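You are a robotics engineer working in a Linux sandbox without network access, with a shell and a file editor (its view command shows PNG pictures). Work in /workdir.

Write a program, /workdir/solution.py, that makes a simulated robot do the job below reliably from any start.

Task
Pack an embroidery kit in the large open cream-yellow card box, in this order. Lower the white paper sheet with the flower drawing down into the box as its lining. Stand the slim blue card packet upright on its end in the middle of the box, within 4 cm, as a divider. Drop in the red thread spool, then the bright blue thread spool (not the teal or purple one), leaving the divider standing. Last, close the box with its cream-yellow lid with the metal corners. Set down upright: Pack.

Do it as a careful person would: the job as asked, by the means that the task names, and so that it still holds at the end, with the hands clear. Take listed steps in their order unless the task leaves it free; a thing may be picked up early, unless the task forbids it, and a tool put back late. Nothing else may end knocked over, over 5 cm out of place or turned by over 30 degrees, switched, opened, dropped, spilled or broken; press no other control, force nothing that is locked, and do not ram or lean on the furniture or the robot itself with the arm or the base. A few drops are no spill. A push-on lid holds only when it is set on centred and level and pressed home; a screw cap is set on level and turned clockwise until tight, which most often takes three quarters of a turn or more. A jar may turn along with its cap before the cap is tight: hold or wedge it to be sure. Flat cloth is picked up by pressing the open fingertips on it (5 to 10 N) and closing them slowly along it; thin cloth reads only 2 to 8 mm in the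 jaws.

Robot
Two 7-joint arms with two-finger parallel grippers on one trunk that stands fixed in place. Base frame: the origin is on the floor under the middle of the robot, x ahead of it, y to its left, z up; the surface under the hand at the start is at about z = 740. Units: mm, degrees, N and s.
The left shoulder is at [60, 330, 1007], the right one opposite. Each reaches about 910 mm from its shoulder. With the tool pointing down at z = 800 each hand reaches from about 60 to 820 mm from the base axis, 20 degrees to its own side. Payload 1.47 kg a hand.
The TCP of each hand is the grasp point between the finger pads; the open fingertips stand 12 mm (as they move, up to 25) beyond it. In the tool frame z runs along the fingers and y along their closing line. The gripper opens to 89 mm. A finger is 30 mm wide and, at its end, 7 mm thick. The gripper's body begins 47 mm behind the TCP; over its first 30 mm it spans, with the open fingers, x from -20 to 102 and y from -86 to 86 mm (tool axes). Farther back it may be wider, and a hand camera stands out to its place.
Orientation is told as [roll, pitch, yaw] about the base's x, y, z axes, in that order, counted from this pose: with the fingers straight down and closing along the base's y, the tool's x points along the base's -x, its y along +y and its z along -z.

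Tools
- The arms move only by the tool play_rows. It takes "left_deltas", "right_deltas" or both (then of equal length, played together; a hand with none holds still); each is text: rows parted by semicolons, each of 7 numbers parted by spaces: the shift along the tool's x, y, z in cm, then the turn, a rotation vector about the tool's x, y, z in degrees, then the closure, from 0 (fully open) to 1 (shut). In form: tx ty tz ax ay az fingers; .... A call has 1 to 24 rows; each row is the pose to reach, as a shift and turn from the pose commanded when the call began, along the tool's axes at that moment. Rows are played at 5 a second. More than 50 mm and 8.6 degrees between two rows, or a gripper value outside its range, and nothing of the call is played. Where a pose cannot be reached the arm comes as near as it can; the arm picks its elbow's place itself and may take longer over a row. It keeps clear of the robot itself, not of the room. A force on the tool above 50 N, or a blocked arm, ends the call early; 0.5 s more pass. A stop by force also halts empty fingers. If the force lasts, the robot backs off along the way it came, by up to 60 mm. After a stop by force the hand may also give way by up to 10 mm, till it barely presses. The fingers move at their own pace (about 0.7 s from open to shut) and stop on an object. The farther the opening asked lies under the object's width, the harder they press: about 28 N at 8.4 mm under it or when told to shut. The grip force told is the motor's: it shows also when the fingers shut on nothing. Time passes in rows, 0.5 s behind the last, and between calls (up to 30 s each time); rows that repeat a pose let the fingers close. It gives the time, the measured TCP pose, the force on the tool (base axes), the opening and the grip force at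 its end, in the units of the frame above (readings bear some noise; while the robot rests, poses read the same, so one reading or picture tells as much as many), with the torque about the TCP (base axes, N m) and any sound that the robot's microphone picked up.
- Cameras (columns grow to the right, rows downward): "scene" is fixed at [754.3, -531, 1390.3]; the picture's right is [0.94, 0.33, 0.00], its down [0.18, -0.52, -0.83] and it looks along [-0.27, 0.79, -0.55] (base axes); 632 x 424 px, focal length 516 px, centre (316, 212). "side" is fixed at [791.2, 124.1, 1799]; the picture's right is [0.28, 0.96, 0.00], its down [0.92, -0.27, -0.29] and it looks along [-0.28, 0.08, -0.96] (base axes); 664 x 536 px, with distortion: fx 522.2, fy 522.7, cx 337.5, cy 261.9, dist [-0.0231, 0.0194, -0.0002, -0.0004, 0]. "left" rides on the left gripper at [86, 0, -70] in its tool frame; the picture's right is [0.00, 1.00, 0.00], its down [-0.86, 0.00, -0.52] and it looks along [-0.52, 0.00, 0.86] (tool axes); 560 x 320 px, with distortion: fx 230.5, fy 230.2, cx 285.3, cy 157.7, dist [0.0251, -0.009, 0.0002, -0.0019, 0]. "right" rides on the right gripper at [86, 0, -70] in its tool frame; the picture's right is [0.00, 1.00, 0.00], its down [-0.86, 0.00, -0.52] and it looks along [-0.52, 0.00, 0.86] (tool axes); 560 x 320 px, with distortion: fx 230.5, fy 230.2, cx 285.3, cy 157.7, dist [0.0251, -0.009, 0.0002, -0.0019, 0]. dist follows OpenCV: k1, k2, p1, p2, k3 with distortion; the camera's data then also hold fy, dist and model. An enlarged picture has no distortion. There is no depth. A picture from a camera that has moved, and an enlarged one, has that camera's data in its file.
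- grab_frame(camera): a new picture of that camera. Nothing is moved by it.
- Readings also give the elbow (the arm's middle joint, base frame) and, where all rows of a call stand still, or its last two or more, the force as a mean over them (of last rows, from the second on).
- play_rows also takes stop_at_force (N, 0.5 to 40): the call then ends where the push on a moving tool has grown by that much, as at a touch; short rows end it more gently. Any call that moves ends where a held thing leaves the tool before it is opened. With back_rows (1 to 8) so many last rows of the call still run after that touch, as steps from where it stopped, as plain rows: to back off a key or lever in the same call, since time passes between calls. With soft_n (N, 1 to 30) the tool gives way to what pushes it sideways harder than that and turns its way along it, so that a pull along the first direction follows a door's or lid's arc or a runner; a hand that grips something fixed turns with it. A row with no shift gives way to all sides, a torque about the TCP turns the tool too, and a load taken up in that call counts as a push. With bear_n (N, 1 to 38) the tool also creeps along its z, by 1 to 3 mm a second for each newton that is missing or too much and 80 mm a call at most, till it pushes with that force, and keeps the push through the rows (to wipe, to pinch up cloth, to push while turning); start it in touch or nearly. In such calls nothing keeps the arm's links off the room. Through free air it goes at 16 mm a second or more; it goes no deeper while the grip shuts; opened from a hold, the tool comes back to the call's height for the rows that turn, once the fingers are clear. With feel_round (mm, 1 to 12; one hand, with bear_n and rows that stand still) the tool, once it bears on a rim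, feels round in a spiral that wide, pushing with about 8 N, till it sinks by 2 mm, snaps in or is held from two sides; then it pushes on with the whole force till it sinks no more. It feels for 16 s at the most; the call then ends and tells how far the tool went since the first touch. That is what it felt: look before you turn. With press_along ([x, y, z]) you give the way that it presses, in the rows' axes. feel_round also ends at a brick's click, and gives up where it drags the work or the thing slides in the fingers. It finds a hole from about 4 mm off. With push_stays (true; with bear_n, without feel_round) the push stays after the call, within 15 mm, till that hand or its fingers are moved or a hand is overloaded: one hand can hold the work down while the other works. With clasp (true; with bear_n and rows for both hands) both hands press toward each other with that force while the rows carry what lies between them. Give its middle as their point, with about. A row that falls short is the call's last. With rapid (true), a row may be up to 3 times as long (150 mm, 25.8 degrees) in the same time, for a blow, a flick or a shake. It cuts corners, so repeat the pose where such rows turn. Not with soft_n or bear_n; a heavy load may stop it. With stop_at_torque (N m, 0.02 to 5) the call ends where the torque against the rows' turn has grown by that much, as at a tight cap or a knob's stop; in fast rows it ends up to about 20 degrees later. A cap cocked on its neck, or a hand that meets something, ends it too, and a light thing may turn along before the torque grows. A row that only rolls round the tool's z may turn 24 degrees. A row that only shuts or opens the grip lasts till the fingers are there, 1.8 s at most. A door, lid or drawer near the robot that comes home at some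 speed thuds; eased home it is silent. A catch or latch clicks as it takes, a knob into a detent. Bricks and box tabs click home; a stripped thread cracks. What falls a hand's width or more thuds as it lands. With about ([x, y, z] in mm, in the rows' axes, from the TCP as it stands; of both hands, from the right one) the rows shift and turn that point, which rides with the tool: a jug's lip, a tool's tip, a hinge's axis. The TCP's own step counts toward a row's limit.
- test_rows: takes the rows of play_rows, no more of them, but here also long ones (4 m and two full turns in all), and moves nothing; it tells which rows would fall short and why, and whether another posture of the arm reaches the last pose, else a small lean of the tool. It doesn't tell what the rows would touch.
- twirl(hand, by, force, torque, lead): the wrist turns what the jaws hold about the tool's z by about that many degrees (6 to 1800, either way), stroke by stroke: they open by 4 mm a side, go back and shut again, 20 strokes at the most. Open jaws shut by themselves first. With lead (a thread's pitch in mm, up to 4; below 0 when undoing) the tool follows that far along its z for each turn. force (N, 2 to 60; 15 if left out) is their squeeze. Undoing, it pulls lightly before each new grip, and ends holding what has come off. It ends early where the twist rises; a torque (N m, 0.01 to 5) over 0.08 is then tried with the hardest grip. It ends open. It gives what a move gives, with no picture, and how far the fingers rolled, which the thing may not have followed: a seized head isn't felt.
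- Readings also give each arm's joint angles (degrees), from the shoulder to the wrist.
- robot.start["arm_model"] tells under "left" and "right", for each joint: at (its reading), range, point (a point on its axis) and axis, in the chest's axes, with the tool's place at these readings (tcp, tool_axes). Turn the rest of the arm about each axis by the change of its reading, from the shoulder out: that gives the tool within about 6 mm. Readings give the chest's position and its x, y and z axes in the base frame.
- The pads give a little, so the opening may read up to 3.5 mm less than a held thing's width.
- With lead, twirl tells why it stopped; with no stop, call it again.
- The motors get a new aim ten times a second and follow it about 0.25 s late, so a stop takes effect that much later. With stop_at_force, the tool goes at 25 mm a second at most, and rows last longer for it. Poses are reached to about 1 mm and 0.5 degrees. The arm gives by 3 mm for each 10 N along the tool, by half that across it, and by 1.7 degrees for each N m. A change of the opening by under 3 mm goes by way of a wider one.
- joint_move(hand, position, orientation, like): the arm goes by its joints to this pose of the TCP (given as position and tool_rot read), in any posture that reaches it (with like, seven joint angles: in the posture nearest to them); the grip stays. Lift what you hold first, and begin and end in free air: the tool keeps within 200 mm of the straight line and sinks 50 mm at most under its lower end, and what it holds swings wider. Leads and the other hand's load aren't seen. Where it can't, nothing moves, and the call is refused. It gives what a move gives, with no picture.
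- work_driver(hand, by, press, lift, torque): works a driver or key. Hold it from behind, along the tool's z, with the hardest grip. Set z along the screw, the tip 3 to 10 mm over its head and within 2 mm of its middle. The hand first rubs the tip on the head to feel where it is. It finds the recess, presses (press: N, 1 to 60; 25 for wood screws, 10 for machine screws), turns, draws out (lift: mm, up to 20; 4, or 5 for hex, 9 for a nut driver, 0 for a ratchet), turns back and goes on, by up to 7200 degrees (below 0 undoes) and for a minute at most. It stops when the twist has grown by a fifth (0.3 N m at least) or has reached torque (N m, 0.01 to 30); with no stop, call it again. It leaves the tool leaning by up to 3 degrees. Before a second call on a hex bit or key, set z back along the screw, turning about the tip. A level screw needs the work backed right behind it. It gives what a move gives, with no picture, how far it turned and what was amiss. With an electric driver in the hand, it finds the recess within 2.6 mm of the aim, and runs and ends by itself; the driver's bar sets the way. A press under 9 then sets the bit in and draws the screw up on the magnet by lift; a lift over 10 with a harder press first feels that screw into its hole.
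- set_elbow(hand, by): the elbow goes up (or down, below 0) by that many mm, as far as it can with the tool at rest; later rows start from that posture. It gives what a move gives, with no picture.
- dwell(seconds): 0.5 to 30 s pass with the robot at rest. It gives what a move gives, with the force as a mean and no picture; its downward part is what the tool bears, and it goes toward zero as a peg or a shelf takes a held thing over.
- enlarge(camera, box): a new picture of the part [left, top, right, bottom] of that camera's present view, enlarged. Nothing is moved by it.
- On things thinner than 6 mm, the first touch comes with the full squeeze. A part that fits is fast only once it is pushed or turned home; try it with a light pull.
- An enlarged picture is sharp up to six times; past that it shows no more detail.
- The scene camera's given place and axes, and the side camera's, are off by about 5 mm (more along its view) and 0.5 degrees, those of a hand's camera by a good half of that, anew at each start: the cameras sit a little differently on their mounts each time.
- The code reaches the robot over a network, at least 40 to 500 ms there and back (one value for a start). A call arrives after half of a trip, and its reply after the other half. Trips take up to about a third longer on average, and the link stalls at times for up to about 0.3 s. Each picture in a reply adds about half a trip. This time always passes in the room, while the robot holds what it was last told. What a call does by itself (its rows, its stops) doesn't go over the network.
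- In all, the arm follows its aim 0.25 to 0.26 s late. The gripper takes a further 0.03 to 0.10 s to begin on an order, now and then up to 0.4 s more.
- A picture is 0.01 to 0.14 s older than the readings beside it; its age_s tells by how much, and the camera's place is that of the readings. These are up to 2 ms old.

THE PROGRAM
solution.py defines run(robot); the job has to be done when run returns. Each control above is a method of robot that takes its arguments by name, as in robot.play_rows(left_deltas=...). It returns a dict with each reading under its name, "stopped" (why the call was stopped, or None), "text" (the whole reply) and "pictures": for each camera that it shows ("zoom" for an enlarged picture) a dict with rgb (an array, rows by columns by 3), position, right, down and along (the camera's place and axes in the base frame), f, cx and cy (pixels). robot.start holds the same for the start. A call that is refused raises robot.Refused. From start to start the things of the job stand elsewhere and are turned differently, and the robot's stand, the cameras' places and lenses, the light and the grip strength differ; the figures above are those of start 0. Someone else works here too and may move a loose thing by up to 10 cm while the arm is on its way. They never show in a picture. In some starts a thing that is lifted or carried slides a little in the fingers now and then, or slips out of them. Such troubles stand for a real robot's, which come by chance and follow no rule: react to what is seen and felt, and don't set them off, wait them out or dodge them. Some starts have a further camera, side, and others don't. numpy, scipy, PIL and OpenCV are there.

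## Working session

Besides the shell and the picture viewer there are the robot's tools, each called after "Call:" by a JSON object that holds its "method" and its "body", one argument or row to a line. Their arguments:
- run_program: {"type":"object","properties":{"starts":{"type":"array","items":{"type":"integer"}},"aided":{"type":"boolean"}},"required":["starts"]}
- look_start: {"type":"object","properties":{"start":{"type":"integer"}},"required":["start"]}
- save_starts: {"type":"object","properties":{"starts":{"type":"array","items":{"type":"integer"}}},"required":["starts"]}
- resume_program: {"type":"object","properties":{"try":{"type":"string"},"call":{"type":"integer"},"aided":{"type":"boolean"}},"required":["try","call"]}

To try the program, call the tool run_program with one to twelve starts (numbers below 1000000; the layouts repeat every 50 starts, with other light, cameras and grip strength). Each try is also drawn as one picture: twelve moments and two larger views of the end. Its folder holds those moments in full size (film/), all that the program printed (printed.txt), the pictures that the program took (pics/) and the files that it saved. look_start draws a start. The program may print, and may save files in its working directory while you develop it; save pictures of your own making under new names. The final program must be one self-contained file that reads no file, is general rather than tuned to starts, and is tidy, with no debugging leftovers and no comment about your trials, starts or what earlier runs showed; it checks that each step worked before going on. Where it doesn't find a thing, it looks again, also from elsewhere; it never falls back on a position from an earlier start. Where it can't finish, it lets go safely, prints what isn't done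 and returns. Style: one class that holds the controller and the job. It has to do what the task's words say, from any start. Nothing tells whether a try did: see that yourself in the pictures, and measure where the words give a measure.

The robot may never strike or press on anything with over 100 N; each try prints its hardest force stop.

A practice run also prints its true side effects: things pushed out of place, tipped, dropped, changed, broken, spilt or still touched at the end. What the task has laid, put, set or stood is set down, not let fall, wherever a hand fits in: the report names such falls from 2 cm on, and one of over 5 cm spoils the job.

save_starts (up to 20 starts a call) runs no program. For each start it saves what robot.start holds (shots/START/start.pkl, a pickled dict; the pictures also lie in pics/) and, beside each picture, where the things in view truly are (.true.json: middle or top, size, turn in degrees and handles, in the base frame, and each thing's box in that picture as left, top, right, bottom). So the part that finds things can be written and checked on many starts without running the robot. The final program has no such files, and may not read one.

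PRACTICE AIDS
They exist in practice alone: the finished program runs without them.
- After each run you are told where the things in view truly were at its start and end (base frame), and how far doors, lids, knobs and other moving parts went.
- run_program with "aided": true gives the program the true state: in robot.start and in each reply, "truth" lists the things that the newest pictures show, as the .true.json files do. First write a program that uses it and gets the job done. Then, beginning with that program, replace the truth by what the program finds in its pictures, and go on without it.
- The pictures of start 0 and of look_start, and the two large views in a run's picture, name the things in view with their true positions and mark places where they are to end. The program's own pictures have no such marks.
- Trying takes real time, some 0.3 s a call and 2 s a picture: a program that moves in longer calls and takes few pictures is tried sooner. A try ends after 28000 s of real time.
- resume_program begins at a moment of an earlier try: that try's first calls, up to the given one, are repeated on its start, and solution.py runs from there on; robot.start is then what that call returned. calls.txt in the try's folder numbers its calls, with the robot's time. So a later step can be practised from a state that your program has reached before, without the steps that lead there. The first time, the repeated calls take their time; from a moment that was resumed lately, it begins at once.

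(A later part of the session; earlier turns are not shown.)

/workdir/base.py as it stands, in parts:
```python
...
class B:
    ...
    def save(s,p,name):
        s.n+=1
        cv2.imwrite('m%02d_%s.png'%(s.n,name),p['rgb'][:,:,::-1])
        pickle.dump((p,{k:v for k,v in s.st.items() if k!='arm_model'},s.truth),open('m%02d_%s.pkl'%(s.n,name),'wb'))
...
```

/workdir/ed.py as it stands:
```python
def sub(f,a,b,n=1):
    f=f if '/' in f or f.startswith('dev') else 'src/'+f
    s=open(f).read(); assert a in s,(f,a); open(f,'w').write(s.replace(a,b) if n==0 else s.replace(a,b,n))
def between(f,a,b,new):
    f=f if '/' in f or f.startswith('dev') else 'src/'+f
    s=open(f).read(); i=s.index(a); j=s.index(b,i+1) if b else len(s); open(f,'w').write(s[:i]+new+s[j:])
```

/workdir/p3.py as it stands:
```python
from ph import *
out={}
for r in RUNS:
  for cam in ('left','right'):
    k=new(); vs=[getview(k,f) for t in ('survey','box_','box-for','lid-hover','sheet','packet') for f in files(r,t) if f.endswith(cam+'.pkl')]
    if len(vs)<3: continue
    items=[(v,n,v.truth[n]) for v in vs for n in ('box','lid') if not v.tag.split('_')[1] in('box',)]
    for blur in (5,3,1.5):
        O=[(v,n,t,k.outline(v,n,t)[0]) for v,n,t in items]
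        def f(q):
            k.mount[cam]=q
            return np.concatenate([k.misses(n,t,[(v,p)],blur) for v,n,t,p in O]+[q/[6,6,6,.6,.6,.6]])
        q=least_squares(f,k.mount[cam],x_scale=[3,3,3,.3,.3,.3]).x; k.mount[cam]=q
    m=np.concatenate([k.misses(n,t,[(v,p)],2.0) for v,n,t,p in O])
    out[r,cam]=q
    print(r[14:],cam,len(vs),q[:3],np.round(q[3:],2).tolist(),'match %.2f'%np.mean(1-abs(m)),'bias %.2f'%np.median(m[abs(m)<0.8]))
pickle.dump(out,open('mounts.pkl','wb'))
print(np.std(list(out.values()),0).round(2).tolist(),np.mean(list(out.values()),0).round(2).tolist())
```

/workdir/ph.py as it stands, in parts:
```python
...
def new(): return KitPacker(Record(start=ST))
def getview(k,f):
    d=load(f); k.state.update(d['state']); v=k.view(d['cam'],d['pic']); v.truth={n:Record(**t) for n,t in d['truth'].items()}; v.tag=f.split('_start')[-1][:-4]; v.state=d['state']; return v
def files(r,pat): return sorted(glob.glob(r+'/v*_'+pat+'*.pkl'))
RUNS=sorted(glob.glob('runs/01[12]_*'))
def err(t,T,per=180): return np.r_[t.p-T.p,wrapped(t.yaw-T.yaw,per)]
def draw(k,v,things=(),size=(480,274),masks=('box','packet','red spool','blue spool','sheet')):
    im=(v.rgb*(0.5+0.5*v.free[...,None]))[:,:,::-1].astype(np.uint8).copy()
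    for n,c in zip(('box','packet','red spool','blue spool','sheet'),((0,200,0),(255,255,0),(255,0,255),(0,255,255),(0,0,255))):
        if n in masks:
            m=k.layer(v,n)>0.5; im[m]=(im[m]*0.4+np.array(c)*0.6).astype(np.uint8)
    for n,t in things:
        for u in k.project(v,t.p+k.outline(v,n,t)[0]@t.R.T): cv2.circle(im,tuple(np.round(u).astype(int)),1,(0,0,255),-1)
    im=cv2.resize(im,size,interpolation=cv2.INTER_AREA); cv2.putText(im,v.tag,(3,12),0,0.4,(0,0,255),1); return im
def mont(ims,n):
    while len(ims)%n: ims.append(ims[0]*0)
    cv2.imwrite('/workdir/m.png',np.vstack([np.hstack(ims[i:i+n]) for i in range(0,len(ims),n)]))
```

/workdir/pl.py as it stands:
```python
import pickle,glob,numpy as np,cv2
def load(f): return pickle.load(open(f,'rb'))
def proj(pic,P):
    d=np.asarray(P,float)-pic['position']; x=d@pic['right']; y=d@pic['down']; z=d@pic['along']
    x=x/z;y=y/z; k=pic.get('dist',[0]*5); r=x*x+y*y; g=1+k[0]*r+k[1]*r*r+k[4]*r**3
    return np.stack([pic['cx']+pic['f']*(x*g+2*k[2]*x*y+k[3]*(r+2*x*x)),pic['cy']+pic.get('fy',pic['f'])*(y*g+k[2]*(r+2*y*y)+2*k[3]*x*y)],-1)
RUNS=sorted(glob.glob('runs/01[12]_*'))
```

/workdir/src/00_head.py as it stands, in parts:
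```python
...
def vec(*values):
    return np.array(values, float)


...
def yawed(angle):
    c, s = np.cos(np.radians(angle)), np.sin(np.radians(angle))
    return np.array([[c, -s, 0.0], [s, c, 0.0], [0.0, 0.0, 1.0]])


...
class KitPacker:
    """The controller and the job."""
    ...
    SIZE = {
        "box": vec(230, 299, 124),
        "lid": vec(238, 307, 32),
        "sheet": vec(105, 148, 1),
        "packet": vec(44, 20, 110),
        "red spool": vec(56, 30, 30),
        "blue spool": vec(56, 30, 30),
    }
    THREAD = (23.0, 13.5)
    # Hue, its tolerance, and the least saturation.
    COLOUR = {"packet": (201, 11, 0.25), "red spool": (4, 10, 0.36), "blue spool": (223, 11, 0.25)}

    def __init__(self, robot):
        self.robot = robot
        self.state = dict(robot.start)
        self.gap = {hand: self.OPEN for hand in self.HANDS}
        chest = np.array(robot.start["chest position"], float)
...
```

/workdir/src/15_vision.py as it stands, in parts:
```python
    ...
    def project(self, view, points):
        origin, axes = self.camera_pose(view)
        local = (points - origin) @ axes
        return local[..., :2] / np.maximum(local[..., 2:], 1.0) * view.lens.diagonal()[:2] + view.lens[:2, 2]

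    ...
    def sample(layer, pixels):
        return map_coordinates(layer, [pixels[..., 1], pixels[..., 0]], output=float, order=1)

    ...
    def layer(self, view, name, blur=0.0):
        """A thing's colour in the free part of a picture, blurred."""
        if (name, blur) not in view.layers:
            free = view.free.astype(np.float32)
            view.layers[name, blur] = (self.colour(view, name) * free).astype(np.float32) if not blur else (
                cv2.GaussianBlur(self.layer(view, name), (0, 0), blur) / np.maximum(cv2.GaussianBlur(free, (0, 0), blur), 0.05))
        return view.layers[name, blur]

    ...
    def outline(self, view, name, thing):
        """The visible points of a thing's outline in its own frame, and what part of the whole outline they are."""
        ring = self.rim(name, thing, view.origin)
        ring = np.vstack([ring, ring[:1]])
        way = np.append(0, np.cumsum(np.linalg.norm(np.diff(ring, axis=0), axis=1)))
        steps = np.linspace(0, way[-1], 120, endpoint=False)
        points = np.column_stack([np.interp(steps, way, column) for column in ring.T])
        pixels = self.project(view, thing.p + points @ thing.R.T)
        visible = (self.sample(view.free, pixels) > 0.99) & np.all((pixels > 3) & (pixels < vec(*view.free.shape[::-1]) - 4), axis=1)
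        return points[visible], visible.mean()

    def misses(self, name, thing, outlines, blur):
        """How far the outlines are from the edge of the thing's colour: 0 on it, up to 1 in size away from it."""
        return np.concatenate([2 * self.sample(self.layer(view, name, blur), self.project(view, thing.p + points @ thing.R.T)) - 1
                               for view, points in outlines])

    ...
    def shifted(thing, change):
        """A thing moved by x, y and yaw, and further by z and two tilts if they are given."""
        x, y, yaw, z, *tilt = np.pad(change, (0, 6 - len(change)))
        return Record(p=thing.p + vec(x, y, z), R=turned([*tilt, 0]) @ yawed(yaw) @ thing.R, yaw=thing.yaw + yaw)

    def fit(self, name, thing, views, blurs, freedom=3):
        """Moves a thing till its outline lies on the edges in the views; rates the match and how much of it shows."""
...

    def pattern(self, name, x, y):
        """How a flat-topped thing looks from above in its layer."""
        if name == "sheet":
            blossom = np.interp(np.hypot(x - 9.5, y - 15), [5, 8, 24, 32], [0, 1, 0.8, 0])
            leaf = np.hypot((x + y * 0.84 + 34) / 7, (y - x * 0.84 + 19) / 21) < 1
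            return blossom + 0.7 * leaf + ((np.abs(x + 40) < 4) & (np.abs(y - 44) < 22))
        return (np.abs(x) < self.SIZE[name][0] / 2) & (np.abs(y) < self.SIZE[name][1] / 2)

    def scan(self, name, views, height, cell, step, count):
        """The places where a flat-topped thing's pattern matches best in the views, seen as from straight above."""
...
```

```bash
cd /workdir && python3 - <<'E'
from ed import *
sub('15_vision.py','    def pattern(','''    def calibrate(self, sightings):
        """Fits the cameras' mounts, together with the things seen, to (name, thing, views) sightings."""
        def unpack(values):
            self.mount = dict(zip(self.HANDS, values[:12].reshape(2, 6) * self.MOUNT_PLAY))
            return [self.shifted(thing, change) for (_, thing, _), change in zip(sightings, values[12:].reshape(-1, 3))]

        values = np.append([self.mount[hand] / self.MOUNT_PLAY for hand in self.HANDS], np.zeros(3 * len(sightings)))
        for blur in (3, 1.5):
            outlines = [[(view, self.outline(view, name, thing)[0]) for view in views]
                        for (name, _, views), thing in zip(sightings, unpack(values))]
            values = least_squares(lambda values: np.concatenate([values[:12] / 2, values[12:] / 50] + [
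                self.misses(name, thing, outline, blur) for (name, _, _), thing, outline in zip(sightings, unpack(values), outlines)]),
                values, max_nfev=15, ftol=1e-4, method="lm").x
        return unpack(values)

    def pattern(''')
sub('00_head.py','    THREAD =','    MOUNT_PLAY = vec(3, 3, 3, 0.3, 0.3, 0.3)\n    THREAD =')
sub('15_vision.py','max_nfev=15, ftol=1e-4, method="lm"','ftol=1e-4, method="lm"')
E
cat > p4.py <<'E'
from ph import *
M=load('mounts.pkl'); E=[]
for r in RUNS:
    k=new(); vs=[getview(k,f) for f in files(r,'survey')]; T=vs[0].truth
    S=[(n,k.fit(n,k.shifted(T[n],[3,3,1]),vs,(6,3,1.5)),vs) for n in ('box','lid')]
    t0=time.time(); C=k.calibrate(S); dt=time.time()-t0
    line='%2s S %s %s -> %s %s dM %s'%(r[14:],*[err(s[1],T[s[0]])[[0,1,3]] for s in S],*[err(c,T[s[0]])[[0,1,3]] for c,s in zip(C,S)],(k.mount['left']-M[r,'left'])[:3])
    b=[getview(k,f) for f in files(r,'box-for')]; l=[getview(k,f) for f in files(r,'lid-hover')]
    if b:
        T=b[0].truth
        S2=[(n,k.fit(n,k.shifted(T[n],[3,3,1]),v,(6,3,1.5)),v) for n,v in (('box',b),('lid',l))]
        t0=time.time(); C=k.calibrate(S+S2)[2:]; dt=time.time()-t0
        e=[err(s[1],T[s[0]])[[0,1,3]] for s in S2]+[err(c,T[s[0]])[[0,1,3]] for c,s in zip(C,S2)]; E.append(e)
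        line+=' L %s %s -> %s %s %.1fs'%(*e,dt)
    print(line)
print(np.sqrt(np.mean(np.array(E)**2,0)),np.mean(E,0))
E
python3 p4.py
```

```text
 0 S [ 5.9 -0.6  0.4] [ 3.9 -1.4 -0.1] -> [ 6.4 -1.2  0. ] [ 2.6 -2.9 -0.4] dM [ 2.  -7.4 -2.2] L [ 4.9 -1.1 -0.1] [-1.5 -0.6 -0.2] -> [-0.3 -0.4  0. ] [-0.5 -0.5  0. ] 0.5s
20 S [ 1.5 -6.7  0.4] [-2.2 -6.5 -0.4] -> [ 4.6 -1.2  0.5] [ 1.  -1.3 -0.3] dM [ 0.8 -4.2 -1.1] L [3.  0.6 0.6] [-0.9  3.1 -0.2] -> [-0.  -0.5  0.6] [-0.3 -0.4 -0.1] 0.4s
38 S [2.3 2.1 0.2] [-0.4  0.8 -0.7] -> [ 7.2 -1.5  0.5] [ 2.8 -4.  -0.2] dM [ 0.3 -7.3 -3.7] L [ 4.8 -0.6  0.1] [-1.7 -6.1  0.4] -> [-0.6  0.1 -0.1] [-1.1 -0.7  0.1] 0.6s
 9 S [ 2.3  0.6 -0.3] [1.1 6.1 0.2] -> [ 4.3 -2.1  0. ] [ 0.  -3.2 -0.3] dM [-0.2 -5.7 -1.9] L [ 1.7 -0.7 -0.3] [-0.8  1.7 -0.2] -> [ 0.1 -0.  -0.1] [-1.6  0.1  0. ] 0.6s
 1 S [ 1.7 -1.   0.3] [-1.5 -1.  -0.4] -> [ 4.  -1.7  0.3] [ 0.6 -2.1 -0.2] dM [ 1.5 -4.9 -1.5] L [ 2.4 -1.5 -0.2] [-0.8 -3.7  0.7] -> [ 0.6 -0.3 -0.1] [-0.7 -0.7  0. ] 0.6s
10 S [ 2.3  1.3 -0.1] [0.8 2.2 0.2] -> [ 5.7 -1.3  0.1] [ 2.1 -3.  -0.2] dM [ 1.1 -6.3 -2.2] L [ 4.1 -1.4 -0.3] [-0.5 -2.6  0.2] -> [-0.3 -1.4 -0.2] [-0.8 -1.3  0.2] 0.6s
14 S [ 5.5 -0.9 -0. ] [3.8 0.1 0.2] -> [ 6.2 -0.2 -0.1] [ 3.4 -0.7 -0.2] dM [-0.6 -6.3 -1.8] L [-0.9 -0.2  0.1] [ 0.7 -3.3 -0.4] -> [ 0.7  0.1 -0.1] [0.3 0.2 0.1] 0.6s
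18 S [6.1 3.4 0.8] [ 3.2  2.8 -0. ] -> [7.6 1.4 0.8] [ 5.2 -0.8  0. ] dM [-1.9 -3.1 -1.9] L [3.6 2.8 0.4] [-0.1  0.8 -1.5] -> [1.7 0.4 0.6] [-0.2  0.7  0.1] 0.7s
 2 S [5.4 2.9 0.9] [ 1.6  2.6 -0.2] -> [4.5 0.7 0.7] [ 0.7  0.5 -0. ] dM [ 0.5 -2.7 -0.7] L [ 0.9  1.3 -0.4] [-1.  -0.  -0.7] -> [ 0.4 -0.3 -0.4] [0.  0.4 0.1] 0.4s
23 S [ 5.6  1.5 -0.2] [ 4.4 -2.2  0.2] -> [ 8.5 -1.1 -0.4] [ 5.5 -3.7 -0.2] dM [ 0.8 -2.6 -3.2] L [ 6.   0.8 -0.4] [-0.9 -0.1  1.6] -> [ 2.8  0.4 -0.1] [ 0.3 -0.4  0. ] 0.5s
 3 S [ 2.4 -1.9 -0.1] [0.7 4.1 0.2] -> [ 5.9 -3.1 -0.1] [ 3.1 -2.5 -0.7] dM [ 0.1 -7.  -1.7] L [ 0.7 -1.5  0.3] [-0.7 -0.1 -0.1] -> [-0.1 -1.   0.2] [-0.5 -0.8  0.1] 0.7s
30 S [ 2.5 -5.7 -0.8] [-1.1  3.9 -0.3] -> [ 4.7 -3.2  0.2] [ 1.4 -3.8 -0.3] dM [ 2.1 -4.4 -2.8]
33 S [ 6.4  0.5 -0.1] [ 4.7  1.9 -0.6] -> [9.7 1.2 0. ] [ 6.1 -1.  -0.1] dM [-2.8 -2.9 -2.1] L [ 1.   2.5 -0.2] [-2.3  0.6 -1. ] -> [ 3.5  0.8 -0.2] [0.1 0.2 0.1] 0.5s
39 S [5.  0.4 0. ] [ 0.  -0.4 -0.9] -> [10.  -0.3  0.5] [ 6.9 -2.4 -0.4] dM [-0.5 -8.8 -2.3] L [3.4 0.8 0.4] [ 0.8  3.5 -0.2] -> [7.2 1.2 0.5] [3.  7.8 0.3] 0.6s
 5 S [10.1  0.1  0.6] [ 4.1 -0.1 -0.9] -> [ 7.1 -0.6  0.4] [ 2.3 -0.8 -0.2] dM [ 0.  -4.8 -1.3] L [ 4.1 -0.   0.6] [ 0.9 -4.2  0.3] -> [0.6 0.1 0.5] [ 0.8 -0.2  0. ] 0.5s
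 7 S [ 3.4  0.8 -0.1] [1.4 6.5 0.3] -> [5.7 0.8 0.2] [ 1.8 -0.9 -0.3] dM [ 0.1 -6.8 -1.8] L [-1.5  2.5  0. ] [-1.5  0.4 -0. ] -> [-0.7  1.6  0.3] [-1.2 -0.1  0.1] 0.5s
[[3.3 1.5 0.3]
 [1.1 2.7 0.7]
 [2.3 0.7 0.3]
 [1.1 2.1 0.1]] [[ 2.5  0.3  0. ]
 [-0.7 -0.7 -0.1]
 [ 1.   0.1  0.1]
 [-0.2  0.3  0.1]]
```

```bash
cd /workdir && cat > p5.py <<'E'
from ph import *
M=load('mounts.pkl'); ims=[]
for r in ['runs/012_start39']:
    k=new(); k.mount={c:M[r,c] for c in k.HANDS}
    for f in files(r,'survey')+files(r,'box-for')[:1]:
        v=getview(k,f); ims.append(draw(k,v,[(n,v.truth[n]) for n in('box','lid')],(560,320),()))
        ims[-1]=cv2.resize(v.rgb[:,:,::-1].astype(np.uint8),(960,549),interpolation=cv2.INTER_CUBIC)
        m=cv2.resize(k.layer(v,'box'),(960,549))>0.5; e=m^cv2.erode(m.astype('u1'),np.ones((2,2))).astype(bool); ims[-1][e]=(0,160,0)
        for n in ('box','lid'):
            t=v.truth[n]
            for u in k.project(v,t.p+k.outline(v,n,t)[0]@t.R.T): cv2.circle(ims[-1],tuple(np.round(((u+.5)*960/560-.5)*8).astype(int)),10,(0,0,255),-1,cv2.LINE_AA,3)
mont(ims,2)
E
python3 p5.py
```

```text
(no output)
```

View /workdir/m.png

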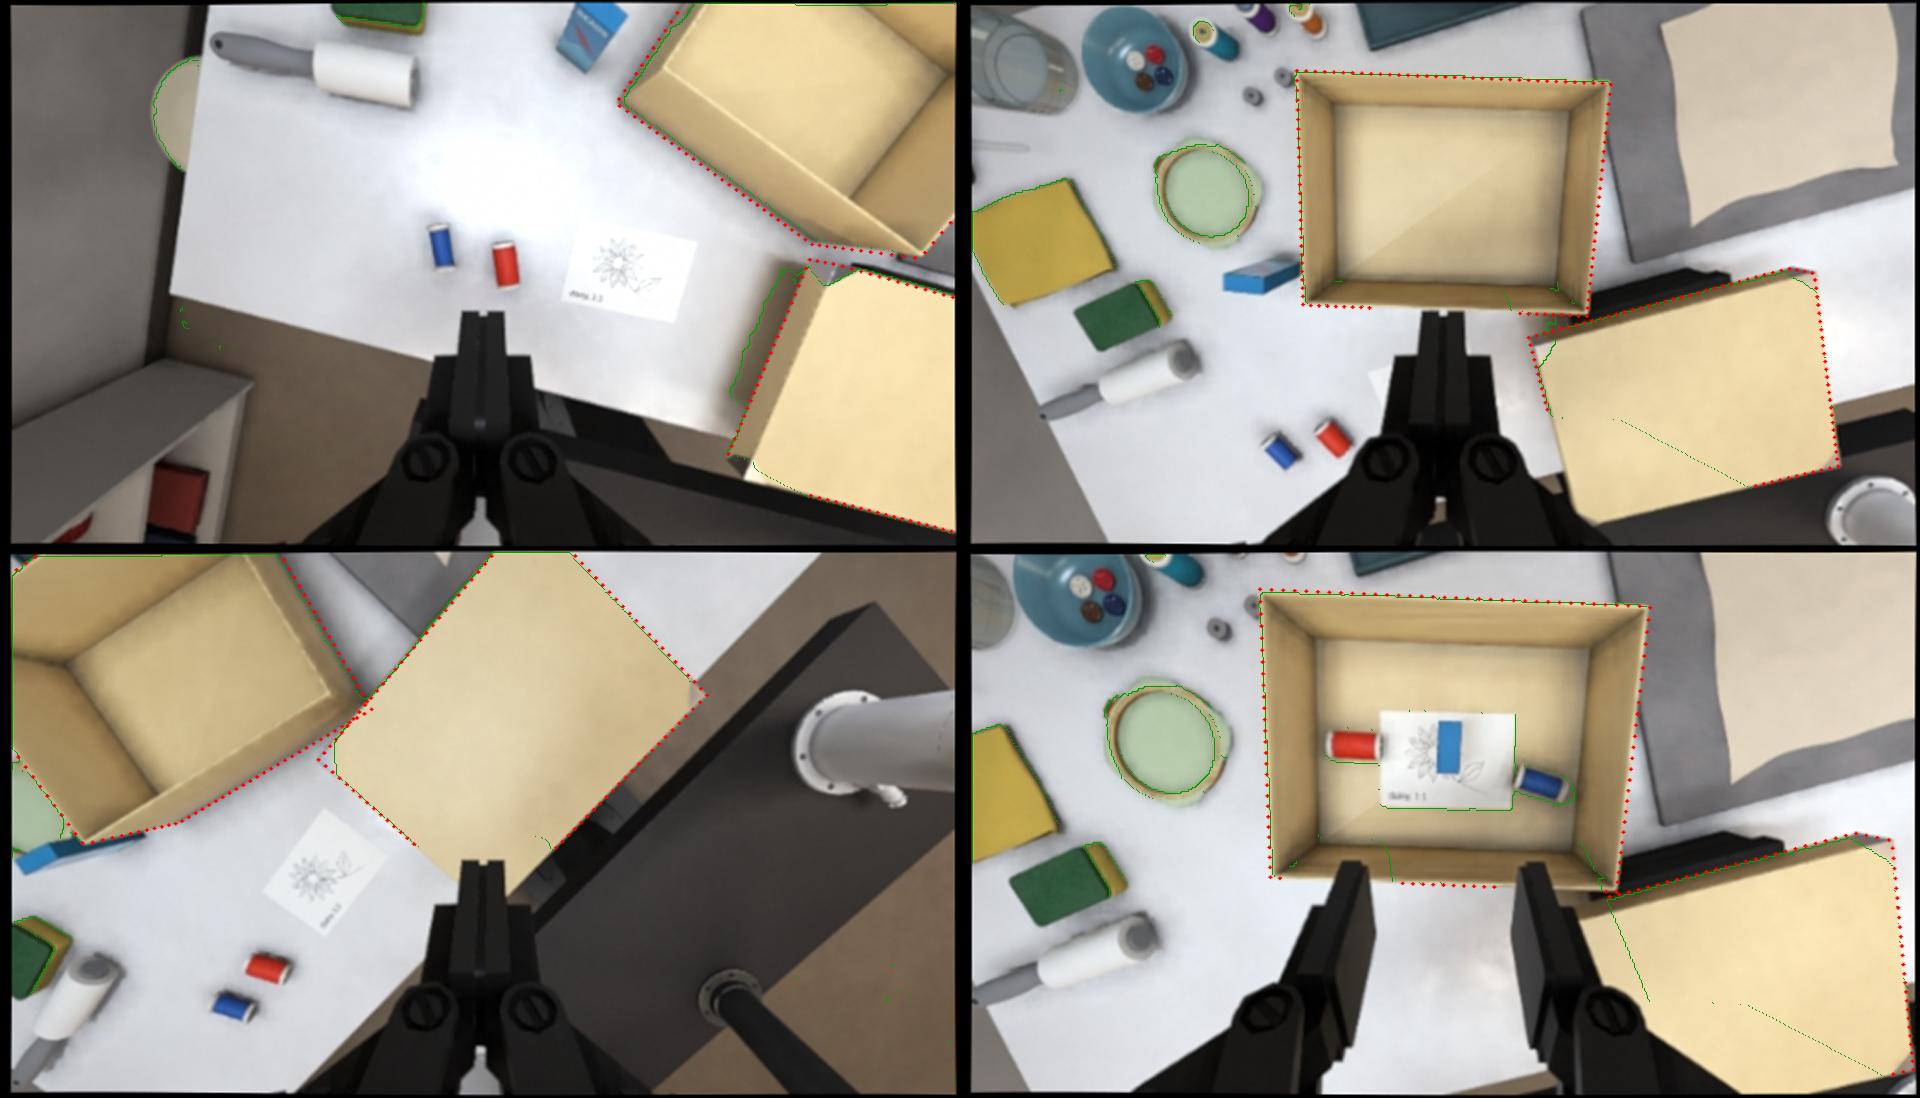

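```bash
cd /workdir && python3 - <<'E'
from ed import *
sub('15_vision.py','''        pixels = self.project(view, thing.p + points @ thing.R.T)
        visible =''','''        if name == "box":
            points = points[points[:, 2] > self.SIZE[name][2] / 2 - 1]
        if name == "lid":
            points = points[np.any(np.abs(points[:, :2]) < self.SIZE[name][:2] / 2 - 35, axis=1)]
        pixels = self.project(view, thing.p + points @ thing.R.T)
        visible =''')
sub('15_vision.py','return points[visible], visible.mean()','return points[visible], visible.sum() / len(steps)')
sub('15_vision.py','[values[:12] / 2, values','[values[:12], values')
E
python3 p3.py | tail -1; python3 p4.py
```

```text
[1.96, 1.42, 3.37, 0.22, 0.24, 0.2] [1.46, 0.69, -0.63, -0.1, -0.11, -0.05]
 0 S [ 4.4 -0.7  0.4] [ 3.9 -1.5 -0.1] -> [1.1 2.9 0.2] [ 1.2  2.2 -0. ] dM [0.6 1.3 0.2] L [-0.7  2.6  0.2] [ 0.5 -0.1 -0.3] -> [-0.4 -0.   0. ] [-0.6  0.1  0. ] 0.3s
20 S [ 1.6 -6.8  0.4] [-2.1 -6.4 -0.4] -> [ 0.1 -2.7  0.3] [-2.3 -1.7 -0.4] dM [1.3 2.2 0.1] L [3.1 0.9 0.7] [-1.8  2.   0.1] -> [ 0.2 -0.5  0.7] [-0.2  0.  -0. ] 0.3s
38 S [1.2 2.  0.1] [-0.3  0.8 -0.7] -> [ 3.1 -1.   0.2] [ 0.5 -2.7 -0.2] dM [-0.2 -2.  -2.5] L [ 2.1 -0.  -0.1] [-1.4 -0.7  0.5] -> [-0.3  0.2 -0.1] [-1.  -0.5  0.2] 0.5s
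 9 S [ 0.4 -0.7  0.6] [1.2 5.8 0.2] -> [-0.6  0.   0.1] [-1.6 -0.1 -0.3] dM [-1.6  0.1  0.6] L [-0.6  0.3 -0.1] [-0.4  0.2 -0.1] -> [-0.3  0.2 -0.1] [-1.   0.4 -0. ] 0.5s
 1 S [ 0.3 -1.   0.3] [-1.5 -1.  -0.5] -> [ 0.8 -1.3  0.4] [-0.8 -1.4 -0.2] dM [ 0.2 -0.  -0.2] L [ 0.3 -1.  -0.3] [-2.2 -0.9 -0.3] -> [ 0.4 -0.1 -0.1] [-0.8 -0.2  0. ] 0.4s
10 S [1.7 1.6 0.1] [0.9 2.  0.2] -> [ 0.8 -0.7  0.1] [-0.7 -1.3 -0.1] dM [ 1.3  1.  -0.5] L [-0.2 -1.2 -0.2] [-0.8 -2.3  0.1] -> [-0.2 -1.3 -0.2] [-0.8 -0.8  0.2] 0.3s
14 S [ 4.3 -0.9  0.2] [ 3.8 -0.2  0.2] -> [ 2.7 -0.8 -0.1] [ 0.9 -0.7 -0.1] dM [-0.3 -0.4 -0.3] L [ 0.9 -0.4 -0. ] [ 0.1 -1.   0. ] -> [ 0.8  0.3 -0. ] [0.4 0.6 0.1] 0.3s
18 S [4.8 3.6 0.8] [ 3.3  2.5 -0.1] -> [2.4 2.2 0.8] [1.8 1.7 0.1] dM [-1.7  1.9  0.1] L [1.4 3.  0.7] [-2.   2.3  0.1] -> [1.3 0.7 0.6] [-1.1  0.5  0. ] 0.4s
 2 S [2.9 3.2 0.5] [ 1.6  2.5 -0.3] -> [ 1.7 -0.3  0.6] [-0.2 -0.6 -0.1] dM [ 1.  -0.1 -0.4] L [ 0.4  0.9 -0.5] [-1.6  0.9 -0.3] -> [ 0.7 -0.5 -0.4] [0.1 0.8 0.1] 0.3s
23 S [ 4.5  1.2 -0.2] [ 4.8 -2.2  0.2] -> [ 3.   0.1 -0.4] [ 2.  -0.4 -0.2] dM [ 2.1 -0.  -0.8] L [ 5.4  0.9 -0.4] [ 1.1 -0.8  0.8] -> [ 2.6  0.6 -0.1] [ 0.6 -0.3 -0. ] 0.4s
 3 S [-2.5 -2.9  0.3] [0.8 3.9 0.1] -> [-0.1 -1.8  0.1] [ 0.4  0.2 -0.5] dM [-0.4  0.5  0.7] L [ 0.2 -1.   0.2] [-0.5 -0.2 -0.1] -> [-0.3 -0.8  0.2] [-0.5 -0.2  0. ] 0.6s
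30 S [-3.8 -6.9 -0.1] [-1.2  3.6 -0.4] -> [ 1.3 -2.6 -0. ] [-0.9 -2.4 -0.5] dM [ 2.8 -0.8 -0.9]
33 S [3.3 0.1 0.3] [ 4.7  1.5 -0.7] -> [ 1.8  1.1 -0.2] [ 1.4  1.3 -0.2] dM [-1.   2.8  1. ] L [ 1.4  2.1 -0.4] [ 0.9  1.9 -0.3] -> [ 3.1  1.  -0.2] [0.6 0.5 0.1] 0.6s
39 S [3.9 0.5 0.1] [ 0.2 -0.4 -1. ] -> [ 2.9 -1.1  0.2] [ 1.  -0.8 -0.8] dM [ 0.4 -1.1 -0.1] L [ 2.3 -0.4  0.2] [-0.5  3.5  0.4] -> [-0.  -0.5  0.3] [-1.3  0.5 -0. ] 0.9s
 5 S [8.3 0.7 0.1] [ 4.2 -0.2 -0.9] -> [ 4.2 -2.1  0.5] [ 0.6 -2.1 -0.2] dM [-0.1  0.6 -0.8] L [ 3.2 -0.4  0.7] [0.5 1.2 0.7] -> [1.1 0.1 0.6] [0.9 0.2 0.1] 0.4s
 7 S [2.1 0.2 0.9] [1.4 5.6 0.3] -> [0.1 1.6 0. ] [-1.1  1.2 -0.2] dM [0.1 1.4 0. ] L [-1.1  2.9  0.2] [-1.9  0.7  0. ] -> [-0.8  1.9  0.3] [-1.5  0.5 -0. ] 0.5s
[[2.1 1.5 0.4]
 [1.3 1.5 0.4]
 [1.2 0.8 0.3]
 [0.9 0.5 0.1]] [[ 1.2  0.6  0.1]
 [-0.7  0.4  0.1]
 [ 0.5  0.1  0.1]
 [-0.4  0.1  0.1]]
```

```bash
cd /workdir && cat > p6.py <<'E'
from ph import *
M=load('mounts.pkl')
def mk(r):
    k=new(); k.mount={c:M.get((r,c),np.zeros(6)) for c in k.HANDS}; [getview(k,f) for f in files(r,'survey')]; return k
if __name__=='__main__':
  V=[]
  for r in RUNS:
    k=mk(r)
    for n in k.SPOOLS:
        for f in files(r,n.replace(' ','-'))[:1]+files(r,'survey')[:1]: V.append((k,n,getview(k,f)))
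  for th in ((22,13),(22,13.5),(23,13),(23,13.5),(23,14),(24,13.5),(24,14),(25,14)):
    KitPacker.THREAD=th; R={}
    for k,n,v in V:
        T=v.truth[n]; t=k.fit(n,Record(p=T.p,R=yawed(20),yaw=20),[v],(3,2,1.2))
        if t.shown>0.9: R.setdefault((n[0],'survey' in v.tag),[]).append(np.r_[t.match*100,(t.p-T.p)[:2],t.yaw])
    print(th,*['%s %s'%(a,np.mean(b,0)) for a,b in R.items()])
  print(*['%s %s'%(a,np.std(b,0)) for a,b in R.items()])
E
python3 p6.py
cat > p7.py <<'E'
from p6 import *
for r in RUNS:
    k=mk(r); line=r[14:]
    for vs in ([getview(k,f) for f in files(r,'survey')],[getview(k,files(r,'sheet')[0])],[getview(k,files(r,'sheet')[-1])],[getview(k,files(r,'held-sheet')[-1])]):
        T=vs[0].truth['sheet']; t0=time.time(); c=k.scan('sheet',vs,741,2.5,4,2)
        line+=' | '+' '.join('%s %.2f'%(err(t,T)[[0,1,3]] if np.linalg.norm(err(t,T)[:2])<40 else 'X',t.match) for t in c)
    print(line,'%.1fs'%(time.time()-t0))
E
python3 p7.py
```

```text
(22, 13) ('r', False) [55.7  0.6 -0.4 24.3] ('r', True) [83.   0.1  0.5 23.9] ('b', False) [50.6  0.8  0.  23.7] ('b', True) [67.4  0.3  0.4 23.7]
(22, 13.5) ('r', False) [61.6  0.3 -0.  24.5] ('r', True) [84.5  0.1  0.5 24. ] ('b', False) [46.8  0.4  1.2 23. ] ('b', True) [61.8  0.3  0.4 23.7]
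(23, 13) ('r', False) [62.9 -0.3  0.1 24.2] ('r', True) [79.4  0.1  0.5 24. ] ('b', False) [45.3 -0.6 -0.7 24.3] ('b', True) [60.5  0.2  0.4 23.7]
(23, 13.5) ('r', False) [71.1  0.1 -0.1 24. ] ('r', True) [80.4  0.1  0.5 24. ] ('b', False) [41.2 -0.9  0.6 23. ] ('b', True) [55.   0.2  0.4 23.6]
(23, 14) ('r', False) [78.6  0.4 -0.1 23.9] ('r', True) [79.3  0.2  0.6 24. ] ('b', False) [39.1 -0.9  1.2 22.7] ('b', True) [49.9  0.3  0.4 23.6]
(24, 13.5) ('r', False) [62.5 -0.3 -0.3 23.8] ('r', True) [73.   0.1  0.5 24. ] ('b', False) [38.9 -1.6 -0.4 23.7] ('b', True) [50.7 -1.4 -0.3 23.3]
(24, 14) ('r', False) [68.2 -0.  -0.3 23.9] ('r', True) [71.8  0.1  0.5 24. ] ('b', False) [36.9 -1.9  0.8 22.9] ('b', True) [45.9 -1.9 -0.5 23.9]
(25, 14) ('r', False) [60.9 -1.3 -0.8 23.9] ('r', True) [65.2 -0.6  0.2 23.9] ('b', False) [35.8 -2.9  0.4 22.9] ('b', True) [43.9 -3.6 -1.3 24.2]
('r', False) [0.7 1.1 0.6 0.2] ('r', True) [2.3 1.4 0.7 0.6] ('b', False) [0.5 1.2 0.8 0.8] ('b', True) [1.9 0.9 0.5 1.5]
0 | [-0.7 -0.5 -0.1] 0.39 X 0.19 | [-0.7 -0.5 -0.1] 0.42 X 0.18 | [-4.2  0.3 -3.5] 0.38 X 0.14 | X 0.24 X 0.15 3.5s
20 | X 0.18 X 0.17 | [-3.2 -0.5 -4.1] 0.45 X 0.20 | [-4.2 -1.2 -4.2] 0.58 X 0.28 | X 0.24 X 0.17 3.1s
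38 | [-0.7  2.  -0.1] 0.43 X 0.20 | [-3.2 -0.5 -4.1] 0.43 X 0.20 | [ -1.5  -2.5 -89.9] 0.39 X 0.19 | X 0.20 X 0.17 2.7s
9 | [-0.7 -0.5 -0.1] 0.50 X 0.23 | [-5.7 -0.5 -4.1] 0.51 X 0.25 | [ 0.8  0.8 89.7] 0.53 X 0.26 | X 0.08 X 0.07 3.2s
1 | [-0.7  2.  -0.1] 0.36 X 0.17 | [-3.2 -0.5 -4.1] 0.56 X 0.26 | X 0.06 [-1.5  3.3  2.8] 0.05 | X 0.46 X 0.34 2.7s
10 | [-0.7 -0.5 -0.1] 0.51 X 0.24 | [-0.7 -0.5 -0.1] 0.46 X 0.19 | [-4.   0.5 -2.6] 0.52 X 0.28 | X 0.15 X 0.15 3.4s
14 | X 0.19 X 0.17 | [-0.7 -0.5 -0.1] 0.45 X 0.20 | [ -2.    0.8 -89.4] 0.52 X 0.25 | X 0.12 X 0.11 3.2s
18 | [-0.7 -0.5 -0.1] 0.50 X 0.24 | [-3.2 -0.5 -4.1] 0.54 X 0.23 | [  0.    1.5 -89.7] 0.58 X 0.27 | X 0.28 X 0.21 3.5s
2 | [-0.7  2.  -0.1] 0.48 X 0.22 | [-0.7  2.  -0.1] 0.45 X 0.19 | [-3.7  0.8 87.9] 0.46 X 0.22 | X 0.15 X 0.14 3.5s
23 | [-0.7  2.  -4.1] 0.34 X 0.20 | [ 1.8  2.  -0.1] 0.46 X 0.21 | [-1.  -4.2 -4.1] 0.44 X 0.22 | X 0.33 X 0.29 3.2s
3 | [-0.7 -0.5 -0.1] 0.43 X 0.21 | [-3.2  2.  -0.1] 0.45 X 0.18 | [-1.7  3.3 87.4] 0.39 X 0.21 | X 0.13 X 0.12 3.2s
30 | [-0.7 -0.5 -0.1] 0.49 X 0.24 | [-0.7 -0.5 -4.1] 0.51 X 0.23 | [ 0.3 -1.2  0.5] 0.53 X 0.23 | X 0.17 X 0.12 3.4s
33 | [-0.7  2.  -0.1] 0.47 X 0.22 | [ 1.8 -0.5 -0.1] 0.47 X 0.20 | [-0.2  2.8 -1.8] 0.53 X 0.25 | X 0.31 X 0.31 2.7s
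39 | [-0.7  2.  -0.1] 0.41 X 0.20 | [ 1.8 -0.5 -0.1] 0.39 X 0.18 | [-3.7  0.8 87. ] 0.43 X 0.19 | X 0.23 X 0.14 3.1s
5 | [-0.7  2.  -0.1] 0.40 X 0.19 | [-0.7 -0.5 -0.1] 0.38 X 0.19 | [0.  2.5 1. ] 0.26 X 0.16 | X 0.18 X 0.12 2.9s
7 | [-0.7  2.  -0.1] 0.49 X 0.24 | [-3.2 -0.5 -4.1] 0.51 X 0.25 | [ -7.7 -16.5 -39.9] 0.16 X 0.13 | X 0.12 X 0.10 3.1s
```

```bash
cd /workdir && cat > p8.py <<'E'
from p6 import *
ims=[]; acc=[]
for r in RUNS:
    k=mk(r); v=getview(k,files(r,'sheet')[0]); T=v.truth['sheet']
    g=np.mgrid[56:-56:-.4,78:-78:-.4]; P=np.stack([g[0],g[1],0*g[0]+1],-1)@T.R.T+T.p
    acc.append(k.sample(k.layer(v,'sheet'),k.project(v,P)))
    if len(ims)<4 and files(r,'blue-spool'):
        v=getview(k,files(r,'blue-spool')[0]); n='blue spool'; T=v.truth[n]; t=k.fit(n,Record(p=T.p,R=yawed(20),yaw=20),[v],(3,2,1.2))
        c=k.project(v,t.p).astype(int); o=c-35; s=4
        im=cv2.resize(v.rgb[o[1]:o[1]+70,o[0]:o[0]+70,::-1].astype('u1'),(280,280),interpolation=0)
        m=cv2.resize(k.layer(v,n)[o[1]:o[1]+70,o[0]:o[0]+70],(280,280),interpolation=0)>0.5; im[m^cv2.erode(m.astype('u1'),np.ones((3,3))).astype(bool)]=(0,255,0)
        for u in k.project(v,t.p+k.outline(v,n,t)[0]@t.R.T): cv2.circle(im,tuple(((u-o+.5)*4).astype(int)),1,(0,0,255),-1)
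        ims.append(im)
a=np.mean(acc,0); np.save('ink.npy',a); im=cv2.cvtColor((255-255*a/a.max()).astype('u1'),cv2.COLOR_GRAY2BGR)
for q in range(-60,61,20):
    cv2.line(im,(int((78-q)*2.5),0),(int((78-q)*2.5),280),(200,200,255),1); cv2.line(im,(0,int((56-q)*2.5)),(390,int((56-q)*2.5)),(200,200,255),1)
cv2.imwrite('m.png',np.hstack(ims+[im]))
E
python3 p8.py
```

```text
(no output)
```

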